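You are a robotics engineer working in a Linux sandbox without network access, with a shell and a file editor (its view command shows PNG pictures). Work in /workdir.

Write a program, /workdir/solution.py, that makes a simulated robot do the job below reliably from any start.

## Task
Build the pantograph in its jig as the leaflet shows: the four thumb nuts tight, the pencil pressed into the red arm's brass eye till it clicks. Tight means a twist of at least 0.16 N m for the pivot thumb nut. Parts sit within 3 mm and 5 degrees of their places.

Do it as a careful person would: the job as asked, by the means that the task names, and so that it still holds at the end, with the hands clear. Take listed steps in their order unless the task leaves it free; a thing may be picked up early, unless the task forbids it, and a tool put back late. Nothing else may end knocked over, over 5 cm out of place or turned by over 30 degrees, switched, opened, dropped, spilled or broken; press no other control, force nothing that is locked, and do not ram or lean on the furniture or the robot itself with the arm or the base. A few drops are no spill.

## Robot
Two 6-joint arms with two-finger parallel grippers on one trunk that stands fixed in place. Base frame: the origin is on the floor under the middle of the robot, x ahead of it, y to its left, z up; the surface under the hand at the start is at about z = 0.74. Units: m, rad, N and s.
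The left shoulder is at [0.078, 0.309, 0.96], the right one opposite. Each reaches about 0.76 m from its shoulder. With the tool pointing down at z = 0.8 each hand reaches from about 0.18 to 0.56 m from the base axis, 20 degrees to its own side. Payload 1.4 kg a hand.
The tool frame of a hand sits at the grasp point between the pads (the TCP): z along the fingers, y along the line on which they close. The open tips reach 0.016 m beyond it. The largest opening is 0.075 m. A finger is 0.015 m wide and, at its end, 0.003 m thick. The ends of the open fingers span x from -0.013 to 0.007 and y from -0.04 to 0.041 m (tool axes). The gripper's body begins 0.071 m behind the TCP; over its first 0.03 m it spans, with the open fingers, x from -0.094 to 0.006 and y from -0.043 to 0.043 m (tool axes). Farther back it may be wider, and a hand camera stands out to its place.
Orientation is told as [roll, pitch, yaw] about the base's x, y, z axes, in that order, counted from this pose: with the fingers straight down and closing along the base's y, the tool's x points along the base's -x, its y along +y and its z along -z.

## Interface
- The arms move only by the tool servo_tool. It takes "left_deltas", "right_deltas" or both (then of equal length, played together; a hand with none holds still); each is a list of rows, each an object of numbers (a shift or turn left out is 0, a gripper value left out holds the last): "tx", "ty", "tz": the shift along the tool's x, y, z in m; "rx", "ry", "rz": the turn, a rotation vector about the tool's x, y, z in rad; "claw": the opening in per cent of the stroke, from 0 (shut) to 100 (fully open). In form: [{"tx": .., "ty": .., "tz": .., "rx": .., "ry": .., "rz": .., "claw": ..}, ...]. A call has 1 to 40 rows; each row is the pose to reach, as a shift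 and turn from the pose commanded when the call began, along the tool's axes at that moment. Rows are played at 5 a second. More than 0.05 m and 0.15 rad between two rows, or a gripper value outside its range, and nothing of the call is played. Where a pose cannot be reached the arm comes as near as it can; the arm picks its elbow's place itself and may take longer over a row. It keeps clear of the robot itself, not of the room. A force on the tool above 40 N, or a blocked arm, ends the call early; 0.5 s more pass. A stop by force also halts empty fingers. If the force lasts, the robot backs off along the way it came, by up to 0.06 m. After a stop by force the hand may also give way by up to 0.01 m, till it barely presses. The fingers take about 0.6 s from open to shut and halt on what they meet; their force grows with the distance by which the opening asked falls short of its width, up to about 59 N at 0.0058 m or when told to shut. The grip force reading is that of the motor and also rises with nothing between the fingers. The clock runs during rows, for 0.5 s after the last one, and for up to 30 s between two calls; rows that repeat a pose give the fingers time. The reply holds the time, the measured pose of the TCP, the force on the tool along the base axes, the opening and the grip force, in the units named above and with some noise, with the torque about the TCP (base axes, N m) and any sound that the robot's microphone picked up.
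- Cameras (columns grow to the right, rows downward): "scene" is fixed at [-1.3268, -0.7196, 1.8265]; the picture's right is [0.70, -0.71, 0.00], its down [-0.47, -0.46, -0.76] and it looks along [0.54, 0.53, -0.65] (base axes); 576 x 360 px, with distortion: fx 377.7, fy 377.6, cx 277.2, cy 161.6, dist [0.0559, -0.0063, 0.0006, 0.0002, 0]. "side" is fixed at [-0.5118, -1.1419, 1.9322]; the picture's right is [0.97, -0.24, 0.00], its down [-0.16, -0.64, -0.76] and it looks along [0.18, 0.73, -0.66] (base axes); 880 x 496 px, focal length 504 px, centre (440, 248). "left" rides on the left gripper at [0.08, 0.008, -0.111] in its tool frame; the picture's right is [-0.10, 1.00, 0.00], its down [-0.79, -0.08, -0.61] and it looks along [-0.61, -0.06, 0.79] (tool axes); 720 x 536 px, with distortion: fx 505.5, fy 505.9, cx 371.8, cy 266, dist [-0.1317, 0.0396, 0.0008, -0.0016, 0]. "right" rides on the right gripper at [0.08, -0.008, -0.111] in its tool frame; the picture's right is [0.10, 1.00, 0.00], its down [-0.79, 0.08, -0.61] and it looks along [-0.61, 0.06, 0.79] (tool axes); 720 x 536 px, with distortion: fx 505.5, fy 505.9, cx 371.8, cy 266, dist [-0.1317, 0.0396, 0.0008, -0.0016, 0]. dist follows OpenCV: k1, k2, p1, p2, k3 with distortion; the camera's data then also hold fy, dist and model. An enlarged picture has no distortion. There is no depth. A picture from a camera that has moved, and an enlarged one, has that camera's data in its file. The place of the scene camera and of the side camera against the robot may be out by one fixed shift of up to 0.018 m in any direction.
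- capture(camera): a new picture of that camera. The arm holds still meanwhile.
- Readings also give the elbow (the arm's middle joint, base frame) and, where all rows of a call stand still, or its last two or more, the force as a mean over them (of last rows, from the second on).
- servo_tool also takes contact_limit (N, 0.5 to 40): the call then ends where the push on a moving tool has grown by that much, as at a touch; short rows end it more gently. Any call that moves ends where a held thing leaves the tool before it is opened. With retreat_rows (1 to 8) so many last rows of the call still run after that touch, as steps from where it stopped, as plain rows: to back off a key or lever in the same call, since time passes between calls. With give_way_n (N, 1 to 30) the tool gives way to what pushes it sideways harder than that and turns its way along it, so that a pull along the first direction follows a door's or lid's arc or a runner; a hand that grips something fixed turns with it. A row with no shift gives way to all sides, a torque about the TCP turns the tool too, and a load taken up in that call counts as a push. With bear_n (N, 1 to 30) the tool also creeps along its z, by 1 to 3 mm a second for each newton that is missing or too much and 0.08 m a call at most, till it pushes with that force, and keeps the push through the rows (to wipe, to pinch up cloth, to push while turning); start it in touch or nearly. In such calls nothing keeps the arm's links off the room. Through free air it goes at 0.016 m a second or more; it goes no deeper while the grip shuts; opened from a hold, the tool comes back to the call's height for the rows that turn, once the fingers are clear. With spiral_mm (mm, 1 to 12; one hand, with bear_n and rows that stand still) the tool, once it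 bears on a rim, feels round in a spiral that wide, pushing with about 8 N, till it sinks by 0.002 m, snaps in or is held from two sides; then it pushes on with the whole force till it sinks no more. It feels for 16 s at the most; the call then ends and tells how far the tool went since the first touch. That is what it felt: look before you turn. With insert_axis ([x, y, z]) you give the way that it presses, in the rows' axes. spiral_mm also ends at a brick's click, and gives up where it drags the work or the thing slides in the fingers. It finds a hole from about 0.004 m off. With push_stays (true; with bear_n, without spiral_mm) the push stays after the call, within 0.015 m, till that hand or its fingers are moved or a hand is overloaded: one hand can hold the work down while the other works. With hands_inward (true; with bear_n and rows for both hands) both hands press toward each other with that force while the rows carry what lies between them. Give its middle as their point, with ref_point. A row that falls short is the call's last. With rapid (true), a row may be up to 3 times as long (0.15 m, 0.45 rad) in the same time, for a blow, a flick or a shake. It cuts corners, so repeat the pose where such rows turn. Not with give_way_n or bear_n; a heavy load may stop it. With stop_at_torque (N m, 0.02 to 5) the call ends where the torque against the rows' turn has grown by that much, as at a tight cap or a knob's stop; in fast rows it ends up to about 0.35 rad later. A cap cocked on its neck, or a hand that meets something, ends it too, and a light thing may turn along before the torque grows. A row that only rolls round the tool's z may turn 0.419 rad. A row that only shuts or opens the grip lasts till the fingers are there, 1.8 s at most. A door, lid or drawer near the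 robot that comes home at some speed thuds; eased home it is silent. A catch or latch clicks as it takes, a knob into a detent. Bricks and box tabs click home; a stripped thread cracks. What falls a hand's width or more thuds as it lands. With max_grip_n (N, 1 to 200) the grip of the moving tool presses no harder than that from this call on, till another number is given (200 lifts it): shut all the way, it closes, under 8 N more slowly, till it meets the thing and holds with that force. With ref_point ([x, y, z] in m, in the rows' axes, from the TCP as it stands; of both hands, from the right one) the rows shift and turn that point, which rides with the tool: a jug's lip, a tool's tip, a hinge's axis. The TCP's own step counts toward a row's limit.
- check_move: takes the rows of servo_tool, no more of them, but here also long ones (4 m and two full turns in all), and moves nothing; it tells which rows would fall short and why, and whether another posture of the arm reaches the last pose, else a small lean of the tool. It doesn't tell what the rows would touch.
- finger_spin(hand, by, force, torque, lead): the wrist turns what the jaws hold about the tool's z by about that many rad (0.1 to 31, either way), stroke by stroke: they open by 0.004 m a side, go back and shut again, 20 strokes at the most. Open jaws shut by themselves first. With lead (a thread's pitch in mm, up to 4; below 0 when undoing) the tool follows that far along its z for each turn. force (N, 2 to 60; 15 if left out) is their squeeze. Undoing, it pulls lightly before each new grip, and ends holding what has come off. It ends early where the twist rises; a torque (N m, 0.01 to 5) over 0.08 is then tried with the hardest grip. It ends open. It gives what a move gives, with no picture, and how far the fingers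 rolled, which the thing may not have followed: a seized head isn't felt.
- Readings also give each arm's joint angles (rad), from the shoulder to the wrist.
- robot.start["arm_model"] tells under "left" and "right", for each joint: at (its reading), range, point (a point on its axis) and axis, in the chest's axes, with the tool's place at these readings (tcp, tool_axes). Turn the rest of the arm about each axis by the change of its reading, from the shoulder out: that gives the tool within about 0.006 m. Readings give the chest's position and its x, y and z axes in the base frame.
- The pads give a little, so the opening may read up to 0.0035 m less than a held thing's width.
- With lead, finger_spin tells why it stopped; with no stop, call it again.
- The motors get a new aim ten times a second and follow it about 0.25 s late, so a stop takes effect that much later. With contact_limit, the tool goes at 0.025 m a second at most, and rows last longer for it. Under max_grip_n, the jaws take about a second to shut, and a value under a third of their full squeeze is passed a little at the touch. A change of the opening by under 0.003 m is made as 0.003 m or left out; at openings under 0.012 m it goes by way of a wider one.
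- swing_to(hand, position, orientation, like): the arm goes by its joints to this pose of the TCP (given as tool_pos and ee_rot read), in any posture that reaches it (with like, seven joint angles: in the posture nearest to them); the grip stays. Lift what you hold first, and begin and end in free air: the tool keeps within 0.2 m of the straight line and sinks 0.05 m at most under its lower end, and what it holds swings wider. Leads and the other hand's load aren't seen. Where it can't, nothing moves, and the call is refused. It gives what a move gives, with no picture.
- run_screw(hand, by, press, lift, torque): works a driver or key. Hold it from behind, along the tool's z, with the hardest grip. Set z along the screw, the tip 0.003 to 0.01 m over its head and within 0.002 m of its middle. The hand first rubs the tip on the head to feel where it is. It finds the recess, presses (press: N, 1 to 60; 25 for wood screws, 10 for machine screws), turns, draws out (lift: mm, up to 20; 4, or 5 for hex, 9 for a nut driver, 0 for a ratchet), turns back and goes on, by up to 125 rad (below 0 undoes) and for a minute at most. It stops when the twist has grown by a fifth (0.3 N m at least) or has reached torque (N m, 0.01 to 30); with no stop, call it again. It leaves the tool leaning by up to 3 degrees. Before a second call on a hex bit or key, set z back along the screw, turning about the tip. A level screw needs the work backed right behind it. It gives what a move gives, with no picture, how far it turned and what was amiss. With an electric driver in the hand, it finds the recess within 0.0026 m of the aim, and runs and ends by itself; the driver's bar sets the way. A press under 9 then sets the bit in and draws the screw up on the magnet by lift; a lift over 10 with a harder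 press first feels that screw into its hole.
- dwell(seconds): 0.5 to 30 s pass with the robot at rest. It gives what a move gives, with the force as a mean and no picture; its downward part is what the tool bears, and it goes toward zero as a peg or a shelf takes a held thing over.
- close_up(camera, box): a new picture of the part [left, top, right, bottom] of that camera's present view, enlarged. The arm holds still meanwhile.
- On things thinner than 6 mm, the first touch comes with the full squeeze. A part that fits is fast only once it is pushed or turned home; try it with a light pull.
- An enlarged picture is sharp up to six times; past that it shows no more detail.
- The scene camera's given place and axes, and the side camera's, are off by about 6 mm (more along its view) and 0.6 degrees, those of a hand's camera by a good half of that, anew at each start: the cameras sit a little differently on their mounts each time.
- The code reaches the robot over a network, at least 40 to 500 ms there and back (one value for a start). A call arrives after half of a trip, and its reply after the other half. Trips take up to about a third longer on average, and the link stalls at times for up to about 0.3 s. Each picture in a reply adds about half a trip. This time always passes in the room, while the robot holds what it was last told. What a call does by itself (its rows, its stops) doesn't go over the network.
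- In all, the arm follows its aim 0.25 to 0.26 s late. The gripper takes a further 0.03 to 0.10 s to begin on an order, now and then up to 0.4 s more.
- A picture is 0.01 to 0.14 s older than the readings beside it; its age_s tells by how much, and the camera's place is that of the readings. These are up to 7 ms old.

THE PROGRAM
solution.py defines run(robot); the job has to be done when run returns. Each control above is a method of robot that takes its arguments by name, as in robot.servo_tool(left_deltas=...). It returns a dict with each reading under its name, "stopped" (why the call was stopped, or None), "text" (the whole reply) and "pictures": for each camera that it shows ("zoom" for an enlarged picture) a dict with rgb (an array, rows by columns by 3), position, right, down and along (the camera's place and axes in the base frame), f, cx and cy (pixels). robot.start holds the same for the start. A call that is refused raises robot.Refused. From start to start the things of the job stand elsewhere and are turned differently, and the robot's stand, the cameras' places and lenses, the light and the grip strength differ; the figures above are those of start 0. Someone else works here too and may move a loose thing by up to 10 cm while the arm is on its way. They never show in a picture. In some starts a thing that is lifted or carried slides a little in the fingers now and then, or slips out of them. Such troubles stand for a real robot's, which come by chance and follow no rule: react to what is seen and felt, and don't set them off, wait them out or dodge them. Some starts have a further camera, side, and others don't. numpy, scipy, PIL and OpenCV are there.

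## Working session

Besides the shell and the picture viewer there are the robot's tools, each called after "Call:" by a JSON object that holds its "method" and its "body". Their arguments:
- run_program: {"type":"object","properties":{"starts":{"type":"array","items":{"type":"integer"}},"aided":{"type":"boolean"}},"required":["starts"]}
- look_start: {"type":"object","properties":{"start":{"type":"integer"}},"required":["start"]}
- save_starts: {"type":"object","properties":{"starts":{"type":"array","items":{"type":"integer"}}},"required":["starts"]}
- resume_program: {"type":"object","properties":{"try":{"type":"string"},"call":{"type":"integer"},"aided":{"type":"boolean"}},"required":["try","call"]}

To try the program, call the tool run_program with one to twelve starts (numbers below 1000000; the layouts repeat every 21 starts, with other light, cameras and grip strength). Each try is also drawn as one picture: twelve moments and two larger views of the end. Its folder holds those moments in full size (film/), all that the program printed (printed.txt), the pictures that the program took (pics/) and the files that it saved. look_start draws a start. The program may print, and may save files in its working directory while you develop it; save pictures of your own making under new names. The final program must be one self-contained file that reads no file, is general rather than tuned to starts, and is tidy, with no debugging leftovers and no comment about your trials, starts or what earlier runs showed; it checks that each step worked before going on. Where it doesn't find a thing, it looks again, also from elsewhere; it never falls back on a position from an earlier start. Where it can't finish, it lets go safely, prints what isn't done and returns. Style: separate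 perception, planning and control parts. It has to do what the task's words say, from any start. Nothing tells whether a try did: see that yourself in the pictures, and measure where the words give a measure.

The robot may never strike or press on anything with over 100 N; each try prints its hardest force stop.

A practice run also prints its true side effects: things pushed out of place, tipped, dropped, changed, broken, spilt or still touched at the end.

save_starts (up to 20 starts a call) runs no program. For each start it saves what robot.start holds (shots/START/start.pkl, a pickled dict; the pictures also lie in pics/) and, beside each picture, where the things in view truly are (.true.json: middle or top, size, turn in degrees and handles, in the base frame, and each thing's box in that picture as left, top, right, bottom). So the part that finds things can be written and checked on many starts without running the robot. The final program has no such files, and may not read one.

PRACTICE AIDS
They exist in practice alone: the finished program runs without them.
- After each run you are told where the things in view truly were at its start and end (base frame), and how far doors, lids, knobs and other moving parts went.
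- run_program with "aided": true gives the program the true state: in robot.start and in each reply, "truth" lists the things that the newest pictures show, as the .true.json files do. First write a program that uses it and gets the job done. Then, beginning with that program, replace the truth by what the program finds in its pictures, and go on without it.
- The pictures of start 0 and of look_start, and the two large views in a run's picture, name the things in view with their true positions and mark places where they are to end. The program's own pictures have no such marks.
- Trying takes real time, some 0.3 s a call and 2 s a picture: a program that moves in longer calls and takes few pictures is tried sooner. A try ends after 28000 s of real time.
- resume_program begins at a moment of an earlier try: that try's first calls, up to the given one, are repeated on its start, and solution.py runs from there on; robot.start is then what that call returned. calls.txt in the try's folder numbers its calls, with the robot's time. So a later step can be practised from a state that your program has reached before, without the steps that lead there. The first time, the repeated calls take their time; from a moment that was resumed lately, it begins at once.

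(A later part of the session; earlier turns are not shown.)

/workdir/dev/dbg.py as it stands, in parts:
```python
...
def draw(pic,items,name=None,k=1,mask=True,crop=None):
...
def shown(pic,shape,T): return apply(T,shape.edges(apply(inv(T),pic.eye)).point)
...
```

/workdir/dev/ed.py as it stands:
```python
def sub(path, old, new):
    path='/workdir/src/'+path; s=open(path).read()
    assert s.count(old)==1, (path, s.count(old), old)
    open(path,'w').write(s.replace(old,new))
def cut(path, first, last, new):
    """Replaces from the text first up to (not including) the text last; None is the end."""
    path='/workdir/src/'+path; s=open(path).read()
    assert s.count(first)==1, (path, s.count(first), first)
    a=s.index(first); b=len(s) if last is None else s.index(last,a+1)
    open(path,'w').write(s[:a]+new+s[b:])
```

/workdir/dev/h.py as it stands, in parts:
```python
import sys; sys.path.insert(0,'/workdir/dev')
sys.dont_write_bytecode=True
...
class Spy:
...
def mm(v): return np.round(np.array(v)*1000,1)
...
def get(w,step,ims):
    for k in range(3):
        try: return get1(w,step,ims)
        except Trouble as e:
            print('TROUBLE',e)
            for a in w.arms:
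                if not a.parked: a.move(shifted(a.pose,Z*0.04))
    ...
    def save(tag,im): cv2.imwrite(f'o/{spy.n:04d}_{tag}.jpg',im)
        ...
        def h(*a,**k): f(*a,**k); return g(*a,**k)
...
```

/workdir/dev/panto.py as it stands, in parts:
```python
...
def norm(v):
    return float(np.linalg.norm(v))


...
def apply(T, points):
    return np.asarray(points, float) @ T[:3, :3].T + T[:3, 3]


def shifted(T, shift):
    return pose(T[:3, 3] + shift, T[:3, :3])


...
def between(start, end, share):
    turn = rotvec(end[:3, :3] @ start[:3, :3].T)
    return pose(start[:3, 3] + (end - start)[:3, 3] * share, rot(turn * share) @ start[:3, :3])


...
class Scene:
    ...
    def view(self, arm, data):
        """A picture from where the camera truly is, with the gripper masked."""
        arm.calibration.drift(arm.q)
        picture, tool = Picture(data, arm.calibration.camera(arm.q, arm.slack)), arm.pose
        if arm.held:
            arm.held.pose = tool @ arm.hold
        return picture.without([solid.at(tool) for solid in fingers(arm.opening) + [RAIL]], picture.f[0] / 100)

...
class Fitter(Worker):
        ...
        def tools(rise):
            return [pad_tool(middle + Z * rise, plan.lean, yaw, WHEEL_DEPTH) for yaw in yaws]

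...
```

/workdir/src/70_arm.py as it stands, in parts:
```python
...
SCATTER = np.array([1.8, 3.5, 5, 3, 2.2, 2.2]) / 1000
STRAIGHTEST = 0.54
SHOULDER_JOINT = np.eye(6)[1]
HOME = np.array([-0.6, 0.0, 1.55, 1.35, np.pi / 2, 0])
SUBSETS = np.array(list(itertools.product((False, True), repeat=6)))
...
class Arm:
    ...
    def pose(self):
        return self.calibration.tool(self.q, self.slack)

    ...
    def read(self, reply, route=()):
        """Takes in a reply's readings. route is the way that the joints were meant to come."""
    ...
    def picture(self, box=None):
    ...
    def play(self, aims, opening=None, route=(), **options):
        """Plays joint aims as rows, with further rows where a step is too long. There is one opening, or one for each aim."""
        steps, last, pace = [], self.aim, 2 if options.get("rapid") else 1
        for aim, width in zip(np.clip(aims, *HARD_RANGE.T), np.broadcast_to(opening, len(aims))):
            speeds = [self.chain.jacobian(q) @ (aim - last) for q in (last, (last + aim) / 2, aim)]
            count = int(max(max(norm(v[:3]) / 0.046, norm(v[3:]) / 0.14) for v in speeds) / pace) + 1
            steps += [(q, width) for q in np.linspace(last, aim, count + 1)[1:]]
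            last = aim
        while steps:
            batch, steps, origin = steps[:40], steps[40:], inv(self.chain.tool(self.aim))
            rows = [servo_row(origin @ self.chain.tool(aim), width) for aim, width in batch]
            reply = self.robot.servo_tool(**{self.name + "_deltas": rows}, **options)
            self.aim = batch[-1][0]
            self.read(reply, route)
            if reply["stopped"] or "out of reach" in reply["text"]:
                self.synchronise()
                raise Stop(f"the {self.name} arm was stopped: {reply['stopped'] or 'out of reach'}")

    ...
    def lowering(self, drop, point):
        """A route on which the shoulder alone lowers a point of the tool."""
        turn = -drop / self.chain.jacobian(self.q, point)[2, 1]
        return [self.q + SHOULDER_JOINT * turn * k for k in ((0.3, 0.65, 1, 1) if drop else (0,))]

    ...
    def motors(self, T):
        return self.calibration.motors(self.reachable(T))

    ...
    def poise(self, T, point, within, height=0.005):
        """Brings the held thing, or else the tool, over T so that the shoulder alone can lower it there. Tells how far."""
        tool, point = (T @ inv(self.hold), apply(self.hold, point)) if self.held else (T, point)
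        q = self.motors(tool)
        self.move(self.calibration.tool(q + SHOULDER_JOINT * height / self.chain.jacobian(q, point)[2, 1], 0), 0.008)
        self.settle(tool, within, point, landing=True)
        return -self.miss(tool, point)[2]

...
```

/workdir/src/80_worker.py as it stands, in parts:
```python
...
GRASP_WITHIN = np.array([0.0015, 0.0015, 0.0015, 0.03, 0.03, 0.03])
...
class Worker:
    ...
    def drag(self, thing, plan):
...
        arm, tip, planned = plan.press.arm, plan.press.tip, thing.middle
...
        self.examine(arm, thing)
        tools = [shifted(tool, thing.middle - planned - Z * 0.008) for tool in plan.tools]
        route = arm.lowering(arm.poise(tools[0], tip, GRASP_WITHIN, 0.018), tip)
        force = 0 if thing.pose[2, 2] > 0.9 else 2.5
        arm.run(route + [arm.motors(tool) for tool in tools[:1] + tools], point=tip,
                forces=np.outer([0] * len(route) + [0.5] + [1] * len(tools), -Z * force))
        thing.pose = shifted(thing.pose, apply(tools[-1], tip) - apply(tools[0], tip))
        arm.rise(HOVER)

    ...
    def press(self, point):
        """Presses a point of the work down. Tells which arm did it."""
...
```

```bash
cd /workdir && cat > /tmp/e3.py <<'EOF'
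import sys; sys.path.insert(0,'/workdir/dev')
from ed import *
sub('70_arm.py','''            count = int(max(max(norm(v[:3]) / 0.046, norm(v[3:]) / 0.14) for v in speeds) / pace) + 1
''','''            count = int(max(max(norm(v[:3]) / 0.046, norm(v[3:]) / 0.14) for v in speeds) / pace) + 1
            if min(aim[2], last[2]) < NEARLY_STRAIGHT:
                count = max(count, int(abs(aim - last)[2] / 0.015) + 1)
''')
sub('70_arm.py','''STRAIGHTEST = 0.54
''','''STRAIGHTEST = 0.54
NEARLY_STRAIGHT = 0.68
''')
sub('70_arm.py','''        """Plays joint aims as rows, with further rows where a step is too long. There is one opening, or one for each aim."""
''','''        """Plays joint aims as rows, with one opening or one for each aim.

        Further rows are put in where a step is too long, or too quick for an elbow that is nearly straight.
        """
''')
cut('80_worker.py','''        route = arm.lowering(arm.poise(tools[0], tip, GRASP_WITHIN, 0.018), tip)''','''        thing.pose = shifted(thing.pose, apply(tools[-1], tip)''','''        arm.run(arm.lowering(arm.poise(tools[0], tip, GRASP_WITHIN, 0.018), tip))
        force = 0.5 if thing.pose[2, 2] > 0.9 else 2.5
        route = [arm.q] + [arm.motors(between(*pair, share)) for pair in zip(tools, tools[1:]) for share in (0.5, 1)]
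        arm.run(route, point=tip, forces=[-Z * force] * len(route))
''')
EOF
python /tmp/e3.py && python dev/build.py && sed -n '/def drag/,/arm.rise(HOVER)/p' src/80_worker.py && cat >> dev/h.py <<'EOF'
def peek_drag():
    """Takes pictures before and after the stroke of a drag."""
    dr=Worker.drag
    def drag(self,thing,plan):
        arm=plan.press.arm; run=Arm.run
        def spyrun(a,route,*x,**k):
            if k.get('forces') is not None:
                p=self.scene.view(a,a.picture()); print('  touch at',mm(apply(a.pose,plan.press.tip)-thing.middle),np.round(a.q,3))
                cv2.imwrite(f'o/{a.robot.n:04d}_touch.jpg',draw(p,[(shown(p,thing.shape,thing.pose),(0,0,255))]))
                run(a,route,*x,**k)
                p=self.scene.view(a,a.picture()); cv2.imwrite(f'o/{a.robot.n:04d}_after.jpg',draw(p,[]))
            else: run(a,route,*x,**k)
        Arm.run=spyrun
        try: dr(self,thing,plan)
        finally: Arm.run=run
    Worker.drag=drag
EOF
cat > solution.py <<'EOF'
exec(open('/workdir/dev/h.py').read())
def run(robot):
    peek_drag()
    play(robot, '/workdir/runs/051_start86/ck_143.pkl', until='right', most=3)
EOF
```

```text
    def drag(self, thing, plan):
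        """Draws a thing nearer with a fingertip on its top. An upright one is only brushed, as it will topple."""
        arm, tip, planned = plan.press.arm, plan.press.tip, thing.middle
        self.travel(arm, arm.motors(shifted(plan.tools[0], Z * 0.025)), STROKE)
        self.examine(arm, thing)
        tools = [shifted(tool, thing.middle - planned - Z * 0.008) for tool in plan.tools]
        arm.run(arm.lowering(arm.poise(tools[0], tip, GRASP_WITHIN, 0.018), tip))
        force = 0.5 if thing.pose[2, 2] > 0.9 else 2.5
        route = [arm.q] + [arm.motors(between(*pair, share)) for pair in zip(tools, tools[1:]) for share in (0.5, 1)]
        arm.run(route, point=tip, forces=[-Z * force] * len(route))
        thing.pose = shifted(thing.pose, apply(tools[-1], tip) - apply(tools[0], tip))
        arm.rise(HOVER)
```

Call:
{"method": "resume_program", "body": {"try": "051_start86", "call": 143}}

```text
start 86: the program ran to its end; ended at 457 s after 74 calls; force stops 0; side effects: none; picture: runs/055_start86/film.png
truly, at the start (base frame, m): pivot post middle [0.759, -0.074, 0.767], turned -139.0 degrees; tracer post middle [0.423, -0.196, 0.749], turned 96.0 degrees; pivot post middle [0.65, -0.066, 0.767], turned -115.0 degrees; pivot post middle [0.592, -0.122, 0.767], turned 155.0 degrees; anchor block middle [0.4, -0.285, 0.763], turned -13.0 degrees; anchor arm middle [0.466, 0.417, 0.759], turned 156.0 degrees; link arm middle [0.482, 0.453, 0.759], turned 156.0 degrees; pencil arm middle [0.498, 0.49, 0.759], turned 156.0 degrees; link arm middle [0.514, 0.527, 0.759], turned 156.0 degrees; pivot thumb nut middle [0.335, 0.046, 0.747], turned -175.0 degrees; pivot thumb nut middle [0.676, -0.265, 0.747], turned -5.0 degrees;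 pivot thumb nut middle [0.351, -0.163, 0.747], turned 162.0 degrees; pivot thumb nut middle [0.341, -0.045, 0.747], turned -148.0 degrees; pantograph pencil middle [0.494, -0.315, 0.783], turned -65.0 degrees; pencil stand middle [0.494, -0.315, 0.762], turned -65.0 degrees
truly, at the end (base frame, m): pivot post middle [0.759, -0.074, 0.767], turned -139.0 degrees; tracer post middle [0.423, -0.196, 0.749], turned 96.0 degrees; pivot post middle [0.5, 0.22, 0.771], turned -90.0 degrees; pivot post middle [0.607, 0.13, 0.771], turned 180.0 degrees; anchor block middle [0.4, -0.285, 0.763], turned -13.0 degrees; anchor arm middle [0.466, 0.417, 0.759], turned 156.0 degrees; link arm middle [0.482, 0.453, 0.759], turned 156.0 degrees; pencil arm middle [0.498, 0.49, 0.759], turned 156.0 degrees; link arm middle [0.514, 0.527, 0.759], turned 156.0 degrees; pivot thumb nut middle [0.335, 0.046, 0.747], turned -175.0 degrees; pivot thumb nut middle [0.676, -0.265, 0.747], turned -5.0 degrees; pivot thumb nut middle [0.351, -0.163, 0.747], turned 162.0 degrees; pivot thumb nut middle [0.341, -0.045, 0.747], turned -148.0 degrees; pantograph pencil middle [0.494, -0.315, 0.783], turned -65.0 degrees; arm rest middle [0.49, 0.472, 0.748], turned -114.0 degrees; pencil stand middle [0.494, -0.315, 0.762], turned -65.0 degrees
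                                                                                                                                                                                                                                                                                                                                                                                                                                                                                                                                                                                                                                                                                                                                                                                                                                                                                                                                                                                                                                                                                                                                                                                                                                                                                                                                                                                                                                                                                                                                                                                                                                                                                                                                                                                                                                                                                                                                                                                                                                                                                                                                                                                                                                                                                                                                                RESULT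 457s {'left': 1, 'right': 3} undone ['right', 'anchor', 'tracer', 'yellow arm', 'lower link', 'red arm', 'upper link', 'far nut', 'left nut', 'right nut', 'tracer nut', 'pencil', 'far joint', 'left joint', 'right joint', 'tracer joint']
```

```bash
cd /workdir && cut -c1-220 runs/055_start86/printed.txt | sed 's/  */ /g' | head -50; ls runs/055_start86/o
```

```text
[ck 143 call 143 t=0]
[143 0s] STEP right
[148 287s] drag pivot post 0.66 right [ 742 -115 835] L84 y111 -> [ 689 -144 834] L57 y105 
[150 298s] nofix
[151 298s] measure pivot post 0.78 58 [ 5.2 -3.3 -3.6] [ 749.1 -113.6 736.3] yaw 37 tilt 0.5
right: the right arm was stopped: stopped in row 15 (right hand): the arm was blocked; the commanded pose is now the measured one
[153 304s] REGROUP [('right', None, 0.075)]
[ck 153 call 153 t=304]
[153 304s] STEP right
[162 318s] occupant None
[165 324s] drag pivot post 0.73 right [ 741 -105 835] L84 y-92 -> [ 688 -134 833] L58 y-79 
[167 336s] nofix
[167 336s] measure pivot post 0.88 60 [ 6.3 -2.1 -4.7] [ 750.7 -112.1 735.2] yaw 34 tilt 1.8
right: the right arm was stopped: stopped in row 14 (right hand): the arm was blocked; the commanded pose is now the measured one
[169 341s] REGROUP [('right', None, 0.075)]
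[ck 170 call 170 t=346]
[170 346s] STEP right
[179 359s] occupant None
[182 365s] drag pivot post 0.73 right [ 741 -105 835] L84 y-92 -> [ 688 -135 833] L58 y-79 
[184 377s] nofix
[184 377s] measure pivot post 0.66 60 [ 3.7 0.4 -2.1] [ 748. -109.9 737.8] yaw 36 tilt 1.0
 touch at [ 4.5 1.5 30.1] [ 0.3 1.6 0.6 -0.4 1.8 1.6]
[194 396s] inspect: not seen pivot post [ 676. -144.1 756.8] False
[194 396s] drag pivot post 0.7 right [ 743 -115 835] L84 y111 -> [ 690 -144 834] L57 y105 
[196 409s] nofix
[197 409s] measure pivot post 0.74 62 [ 3.1 -4.9 -1.7] [ 747.7 -115. 738.2] yaw 41 tilt 0.3
 touch at [ 1. 0.3 19.5] [ 0.3 1.6 0.7 -0.5 1.4 -1.5]
[208 427s] inspect: not seen pivot post [ 675.5 -149.4 757.2] False
[208 427s] drag pivot post 0.73 right [ 745 -115 835] L81 y117 -> [ 691 -145 833] L56 y107 
[210 439s] nofix
[211 439s] measure pivot post 0.59 78 [ 7.5 -1. -3.8] [ 751.3 -111.7 736.1] yaw 39 tilt 0.2
right: the right arm was stopped: stopped in row 16 (right hand): the arm was blocked; the commanded pose is now the measured one
 
0151_meas.jpg
0167_meas.jpg
0184_meas.jpg
0188_touch.jpg
0190_after.jpg
0197_meas.jpg
0202_touch.jpg
0204_after.jpg
0211_meas.jpg
```

```bash
cd /workdir; ls; ls src dev; wc -l src/*.py; cat solution.py; ls runs | tail -20
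```

```text
dev
dump.py
m1.png
m2.png
m3.png
mont.py
pics
rot.py
runs
shots
solution.py
src
start0
dev:
an1.py
an2.py
an3.py
b1.py
b2.py
base0.py
body.pkl
build.py
c1.py
c2.py
c3.py
c4.py
c5.py
cal1.pkl
cal1.py
cal2.py
cal3.py
cal4.py
cal5.py
cov.py
d1.py
d2.py
d3.py
dbg.py
dg.py
dims.py
ed.py
f1.py
f2.py
f3.py
f4.py
feas.py
fix
geo.py
h.py
h1.py
h2.py
h3.py
h4.py
h5.py
h6.py
h7.py
h8.py
h9.py
harness_solution.py
j1.py
j2.py
j3.py
jig1.pkl
jigfit0.py
jigfit1.py
k0.py
k1.py
k2.py
k3.py
k4.py
k5.py
k6.py
kin0.py
lay.py
lg.py
lg2.py
lib.py
m1.py
md.py
mo.py
mp.py
n1.py
n2.py
nb.py
nb2.py
nz.py
nz2.py
nz3.py
p1.py
p2.py
p3.py
p4.py
p5.py
p6.py
panto.py
pd.py
pl
pl.py
plugs.py
q1.py
q2.py
replay.py
rp.py
rp2.py
s1.py
stiff.py
survey.pkl
t1.py
t10.py
t11.py
t2.py
t3.py
t4.py
t5.py
t6.py
t7.py
t8.py
t9
t9.py
t9s.py
tk.py
v043
v1.py
world.py
x_nuts.py

src:
10_geometry.py
15_shapes.py
20_things.py
25_robot.py
30_vision.py
35_jig.py
40_parts.py
45_calibration.py
50_scene.py
60_terrain.py
62_grasps.py
64_planner.py
70_arm.py
80_worker.py
85_skills.py
90_job.py
   150 src/10_geometry.py
   159 src/15_shapes.py
    93 src/20_things.py
   108 src/25_robot.py
   181 src/30_vision.py
    72 src/35_jig.py
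   252 src/40_parts.py
    80 src/45_calibration.py
   282 src/50_scene.py
    62 src/60_terrain.py
    98 src/62_grasps.py
   286 src/64_planner.py
   233 src/70_arm.py
   272 src/80_worker.py
   184 src/85_skills.py
   316 src/90_job.py
  2828 total
exec(open('/workdir/dev/h.py').read())
def run(robot):
    peek_drag()
    play(robot, '/workdir/runs/051_start86/ck_143.pkl', until='right', most=3)
050_start78
050_start79
050_start80
050_start81
051_start82
051_start83
051_start84
051_start85
051_start86
051_start87
051_start88
051_start89
051_start90
051_start91
051_start92
051_start93
052_start86
053_start86
054_start86
055_start86
```

```bash
cd /workdir; ls runs/055_start86/o | tail -30; tail -40 runs/055_start86/printed.txt
```

```text
0151_meas.jpg
0167_meas.jpg
0184_meas.jpg
0188_touch.jpg
0190_after.jpg
0197_meas.jpg
0202_touch.jpg
0204_after.jpg
0211_meas.jpg
[ck 143 call 143 t=0]
[143 0s] STEP right
[148 287s]  drag pivot post 0.66 right [ 742 -115  835] L84 y111 -> [ 689 -144  834] L57 y105 
[150 298s]   nofix
[151 298s]   measure pivot post 0.78 58 [ 5.2 -3.3 -3.6] [ 749.1 -113.6  736.3] yaw 37 tilt 0.5
right: the right arm was stopped: stopped in row 15 (right hand): the arm was blocked; the commanded pose is now the measured one
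[153 304s] REGROUP [('right', None, 0.075)]
[ck 153 call 153 t=304]
[153 304s] STEP right
[162 318s]   occupant None
[165 324s]  drag pivot post 0.73 right [ 741 -105  835] L84 y-92 -> [ 688 -134  833] L58 y-79 
[167 336s]   nofix
[167 336s]   measure pivot post 0.88 60 [ 6.3 -2.1 -4.7] [ 750.7 -112.1  735.2] yaw 34 tilt 1.8
right: the right arm was stopped: stopped in row 14 (right hand): the arm was blocked; the commanded pose is now the measured one
[169 341s] REGROUP [('right', None, 0.075)]
[ck 170 call 170 t=346]
[170 346s] STEP right
[179 359s]   occupant None
[182 365s]  drag pivot post 0.73 right [ 741 -105  835] L84 y-92 -> [ 688 -135  833] L58 y-79 
[184 377s]   nofix
[184 377s]   measure pivot post 0.66 60 [ 3.7  0.4 -2.1] [ 748.  -109.9  737.8] yaw 36 tilt 1.0
  touch at [ 4.5  1.5 30.1] [ 0.3  1.6  0.6 -0.4  1.8  1.6]
[194 396s]  inspect: not seen pivot post [ 676.  -144.1  756.8] False
[194 396s]  drag pivot post 0.7 right [ 743 -115  835] L84 y111 -> [ 690 -144  834] L57 y105 
[196 409s]   nofix
[197 409s]   measure pivot post 0.74 62 [ 3.1 -4.9 -1.7] [ 747.7 -115.   738.2] yaw 41 tilt 0.3
  touch at [ 1.   0.3 19.5] [ 0.3  1.6  0.7 -0.5  1.4 -1.5]
[208 427s]  inspect: not seen pivot post [ 675.5 -149.4  757.2] False
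[208 427s]  drag pivot post 0.73 right [ 745 -115  835] L81 y117 -> [ 691 -145  833] L56 y107 
[210 439s]   nofix
[211 439s]   measure pivot post 0.59 78 [ 7.5 -1.  -3.8] [ 751.3 -111.7  736.1] yaw 39 tilt 0.2
right: the right arm was stopped: stopped in row 16 (right hand): the arm was blocked; the commanded pose is now the measured one
                                                                                                                                                                                                                                                                                                                                                                                                                                                                                                                                                                                                                                                                                                                                                                                                                                                                                                                                                                                                                                                                                                                                                                                                                                                                                                                                                                                                                                                                                                                                                                                                                                                                                                                                                                                                                                                                                                                                                                                                                                                                                                                                            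                                                                                                                                                                                                                                                                                                                                                                                                                                                                                                                                                                                                                                                                                                                                                                                                                                                                                                                                                                                                                                                                                                                                                                                                                                                                                                                                                                                                                                                                                                                                                                                                                                                                                                                                                                                                                                                                                                                                                                                                                                                                                                                                                                                                                                                                                                                                                                                                                                                                                                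                                                                                                                                                                                                                                                                                                                                                                                                                                                                                                                                                                                                                                                                                                                                                                                                                                                                                                                                                                                                                                                                                                                                                                                                                                                                                                                                                                                                                                                                                                                                                                                                    RESULT 457s {'left': 1, 'right': 3} undone ['right', 'anchor', 'tracer', 'yellow arm', 'lower link', 'red arm', 'upper link', 'far nut', 'left nut', 'right nut', 'tracer nut', 'pencil', 'far joint', 'left joint', 'right joint', 'tracer joint']
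```

```bash
cd /workdir; cat dev/mo.py; python - <<'E'
from PIL import Image
fs=['runs/055_start86/o/%s.jpg'%n for n in ['0188_touch','0190_after','0202_touch','0204_after']]
ims=[Image.open(f) for f in fs]
print([i.size for i in ims])
w,h=ims[0].size
M=Image.new('RGB',(2*w,2*h))
for i,im in enumerate(ims): M.paste(im.resize((w,h)),((i%2)*w,(i//2)*h))
M.save('m1.png')
E
```

```text
import cv2,numpy as np,sys,glob
# mo.py cols width run:n[,n..] ...
cols,w=int(sys.argv[1]),int(sys.argv[2]); ims=[]
for a in sys.argv[3:]:
    run,ns=a.split(':')
    if '_' not in run: run=sorted(glob.glob(f'/workdir/runs/*_start{run}'))[-1].split('/')[-1]
    for n in ns.split(','):
        f=glob.glob(f'/workdir/runs/{run}/o/{int(n):04d}_*.jpg')[0]
        im=cv2.imread(f); im=cv2.resize(im,(w,w*536//720),interpolation=cv2.INTER_AREA); cv2.putText(im,f'{run[4:]} {n}',(5,20),0,0.6,(255,0,255),2); ims.append(im)
while len(ims)%cols: ims.append(ims[0]*0)
cv2.imwrite('/workdir/m1.png',np.vstack([np.hstack(ims[i:i+cols]) for i in range(0,len(ims),cols)]))
[(720, 536), (720, 536), (720, 536), (720, 536)]
```

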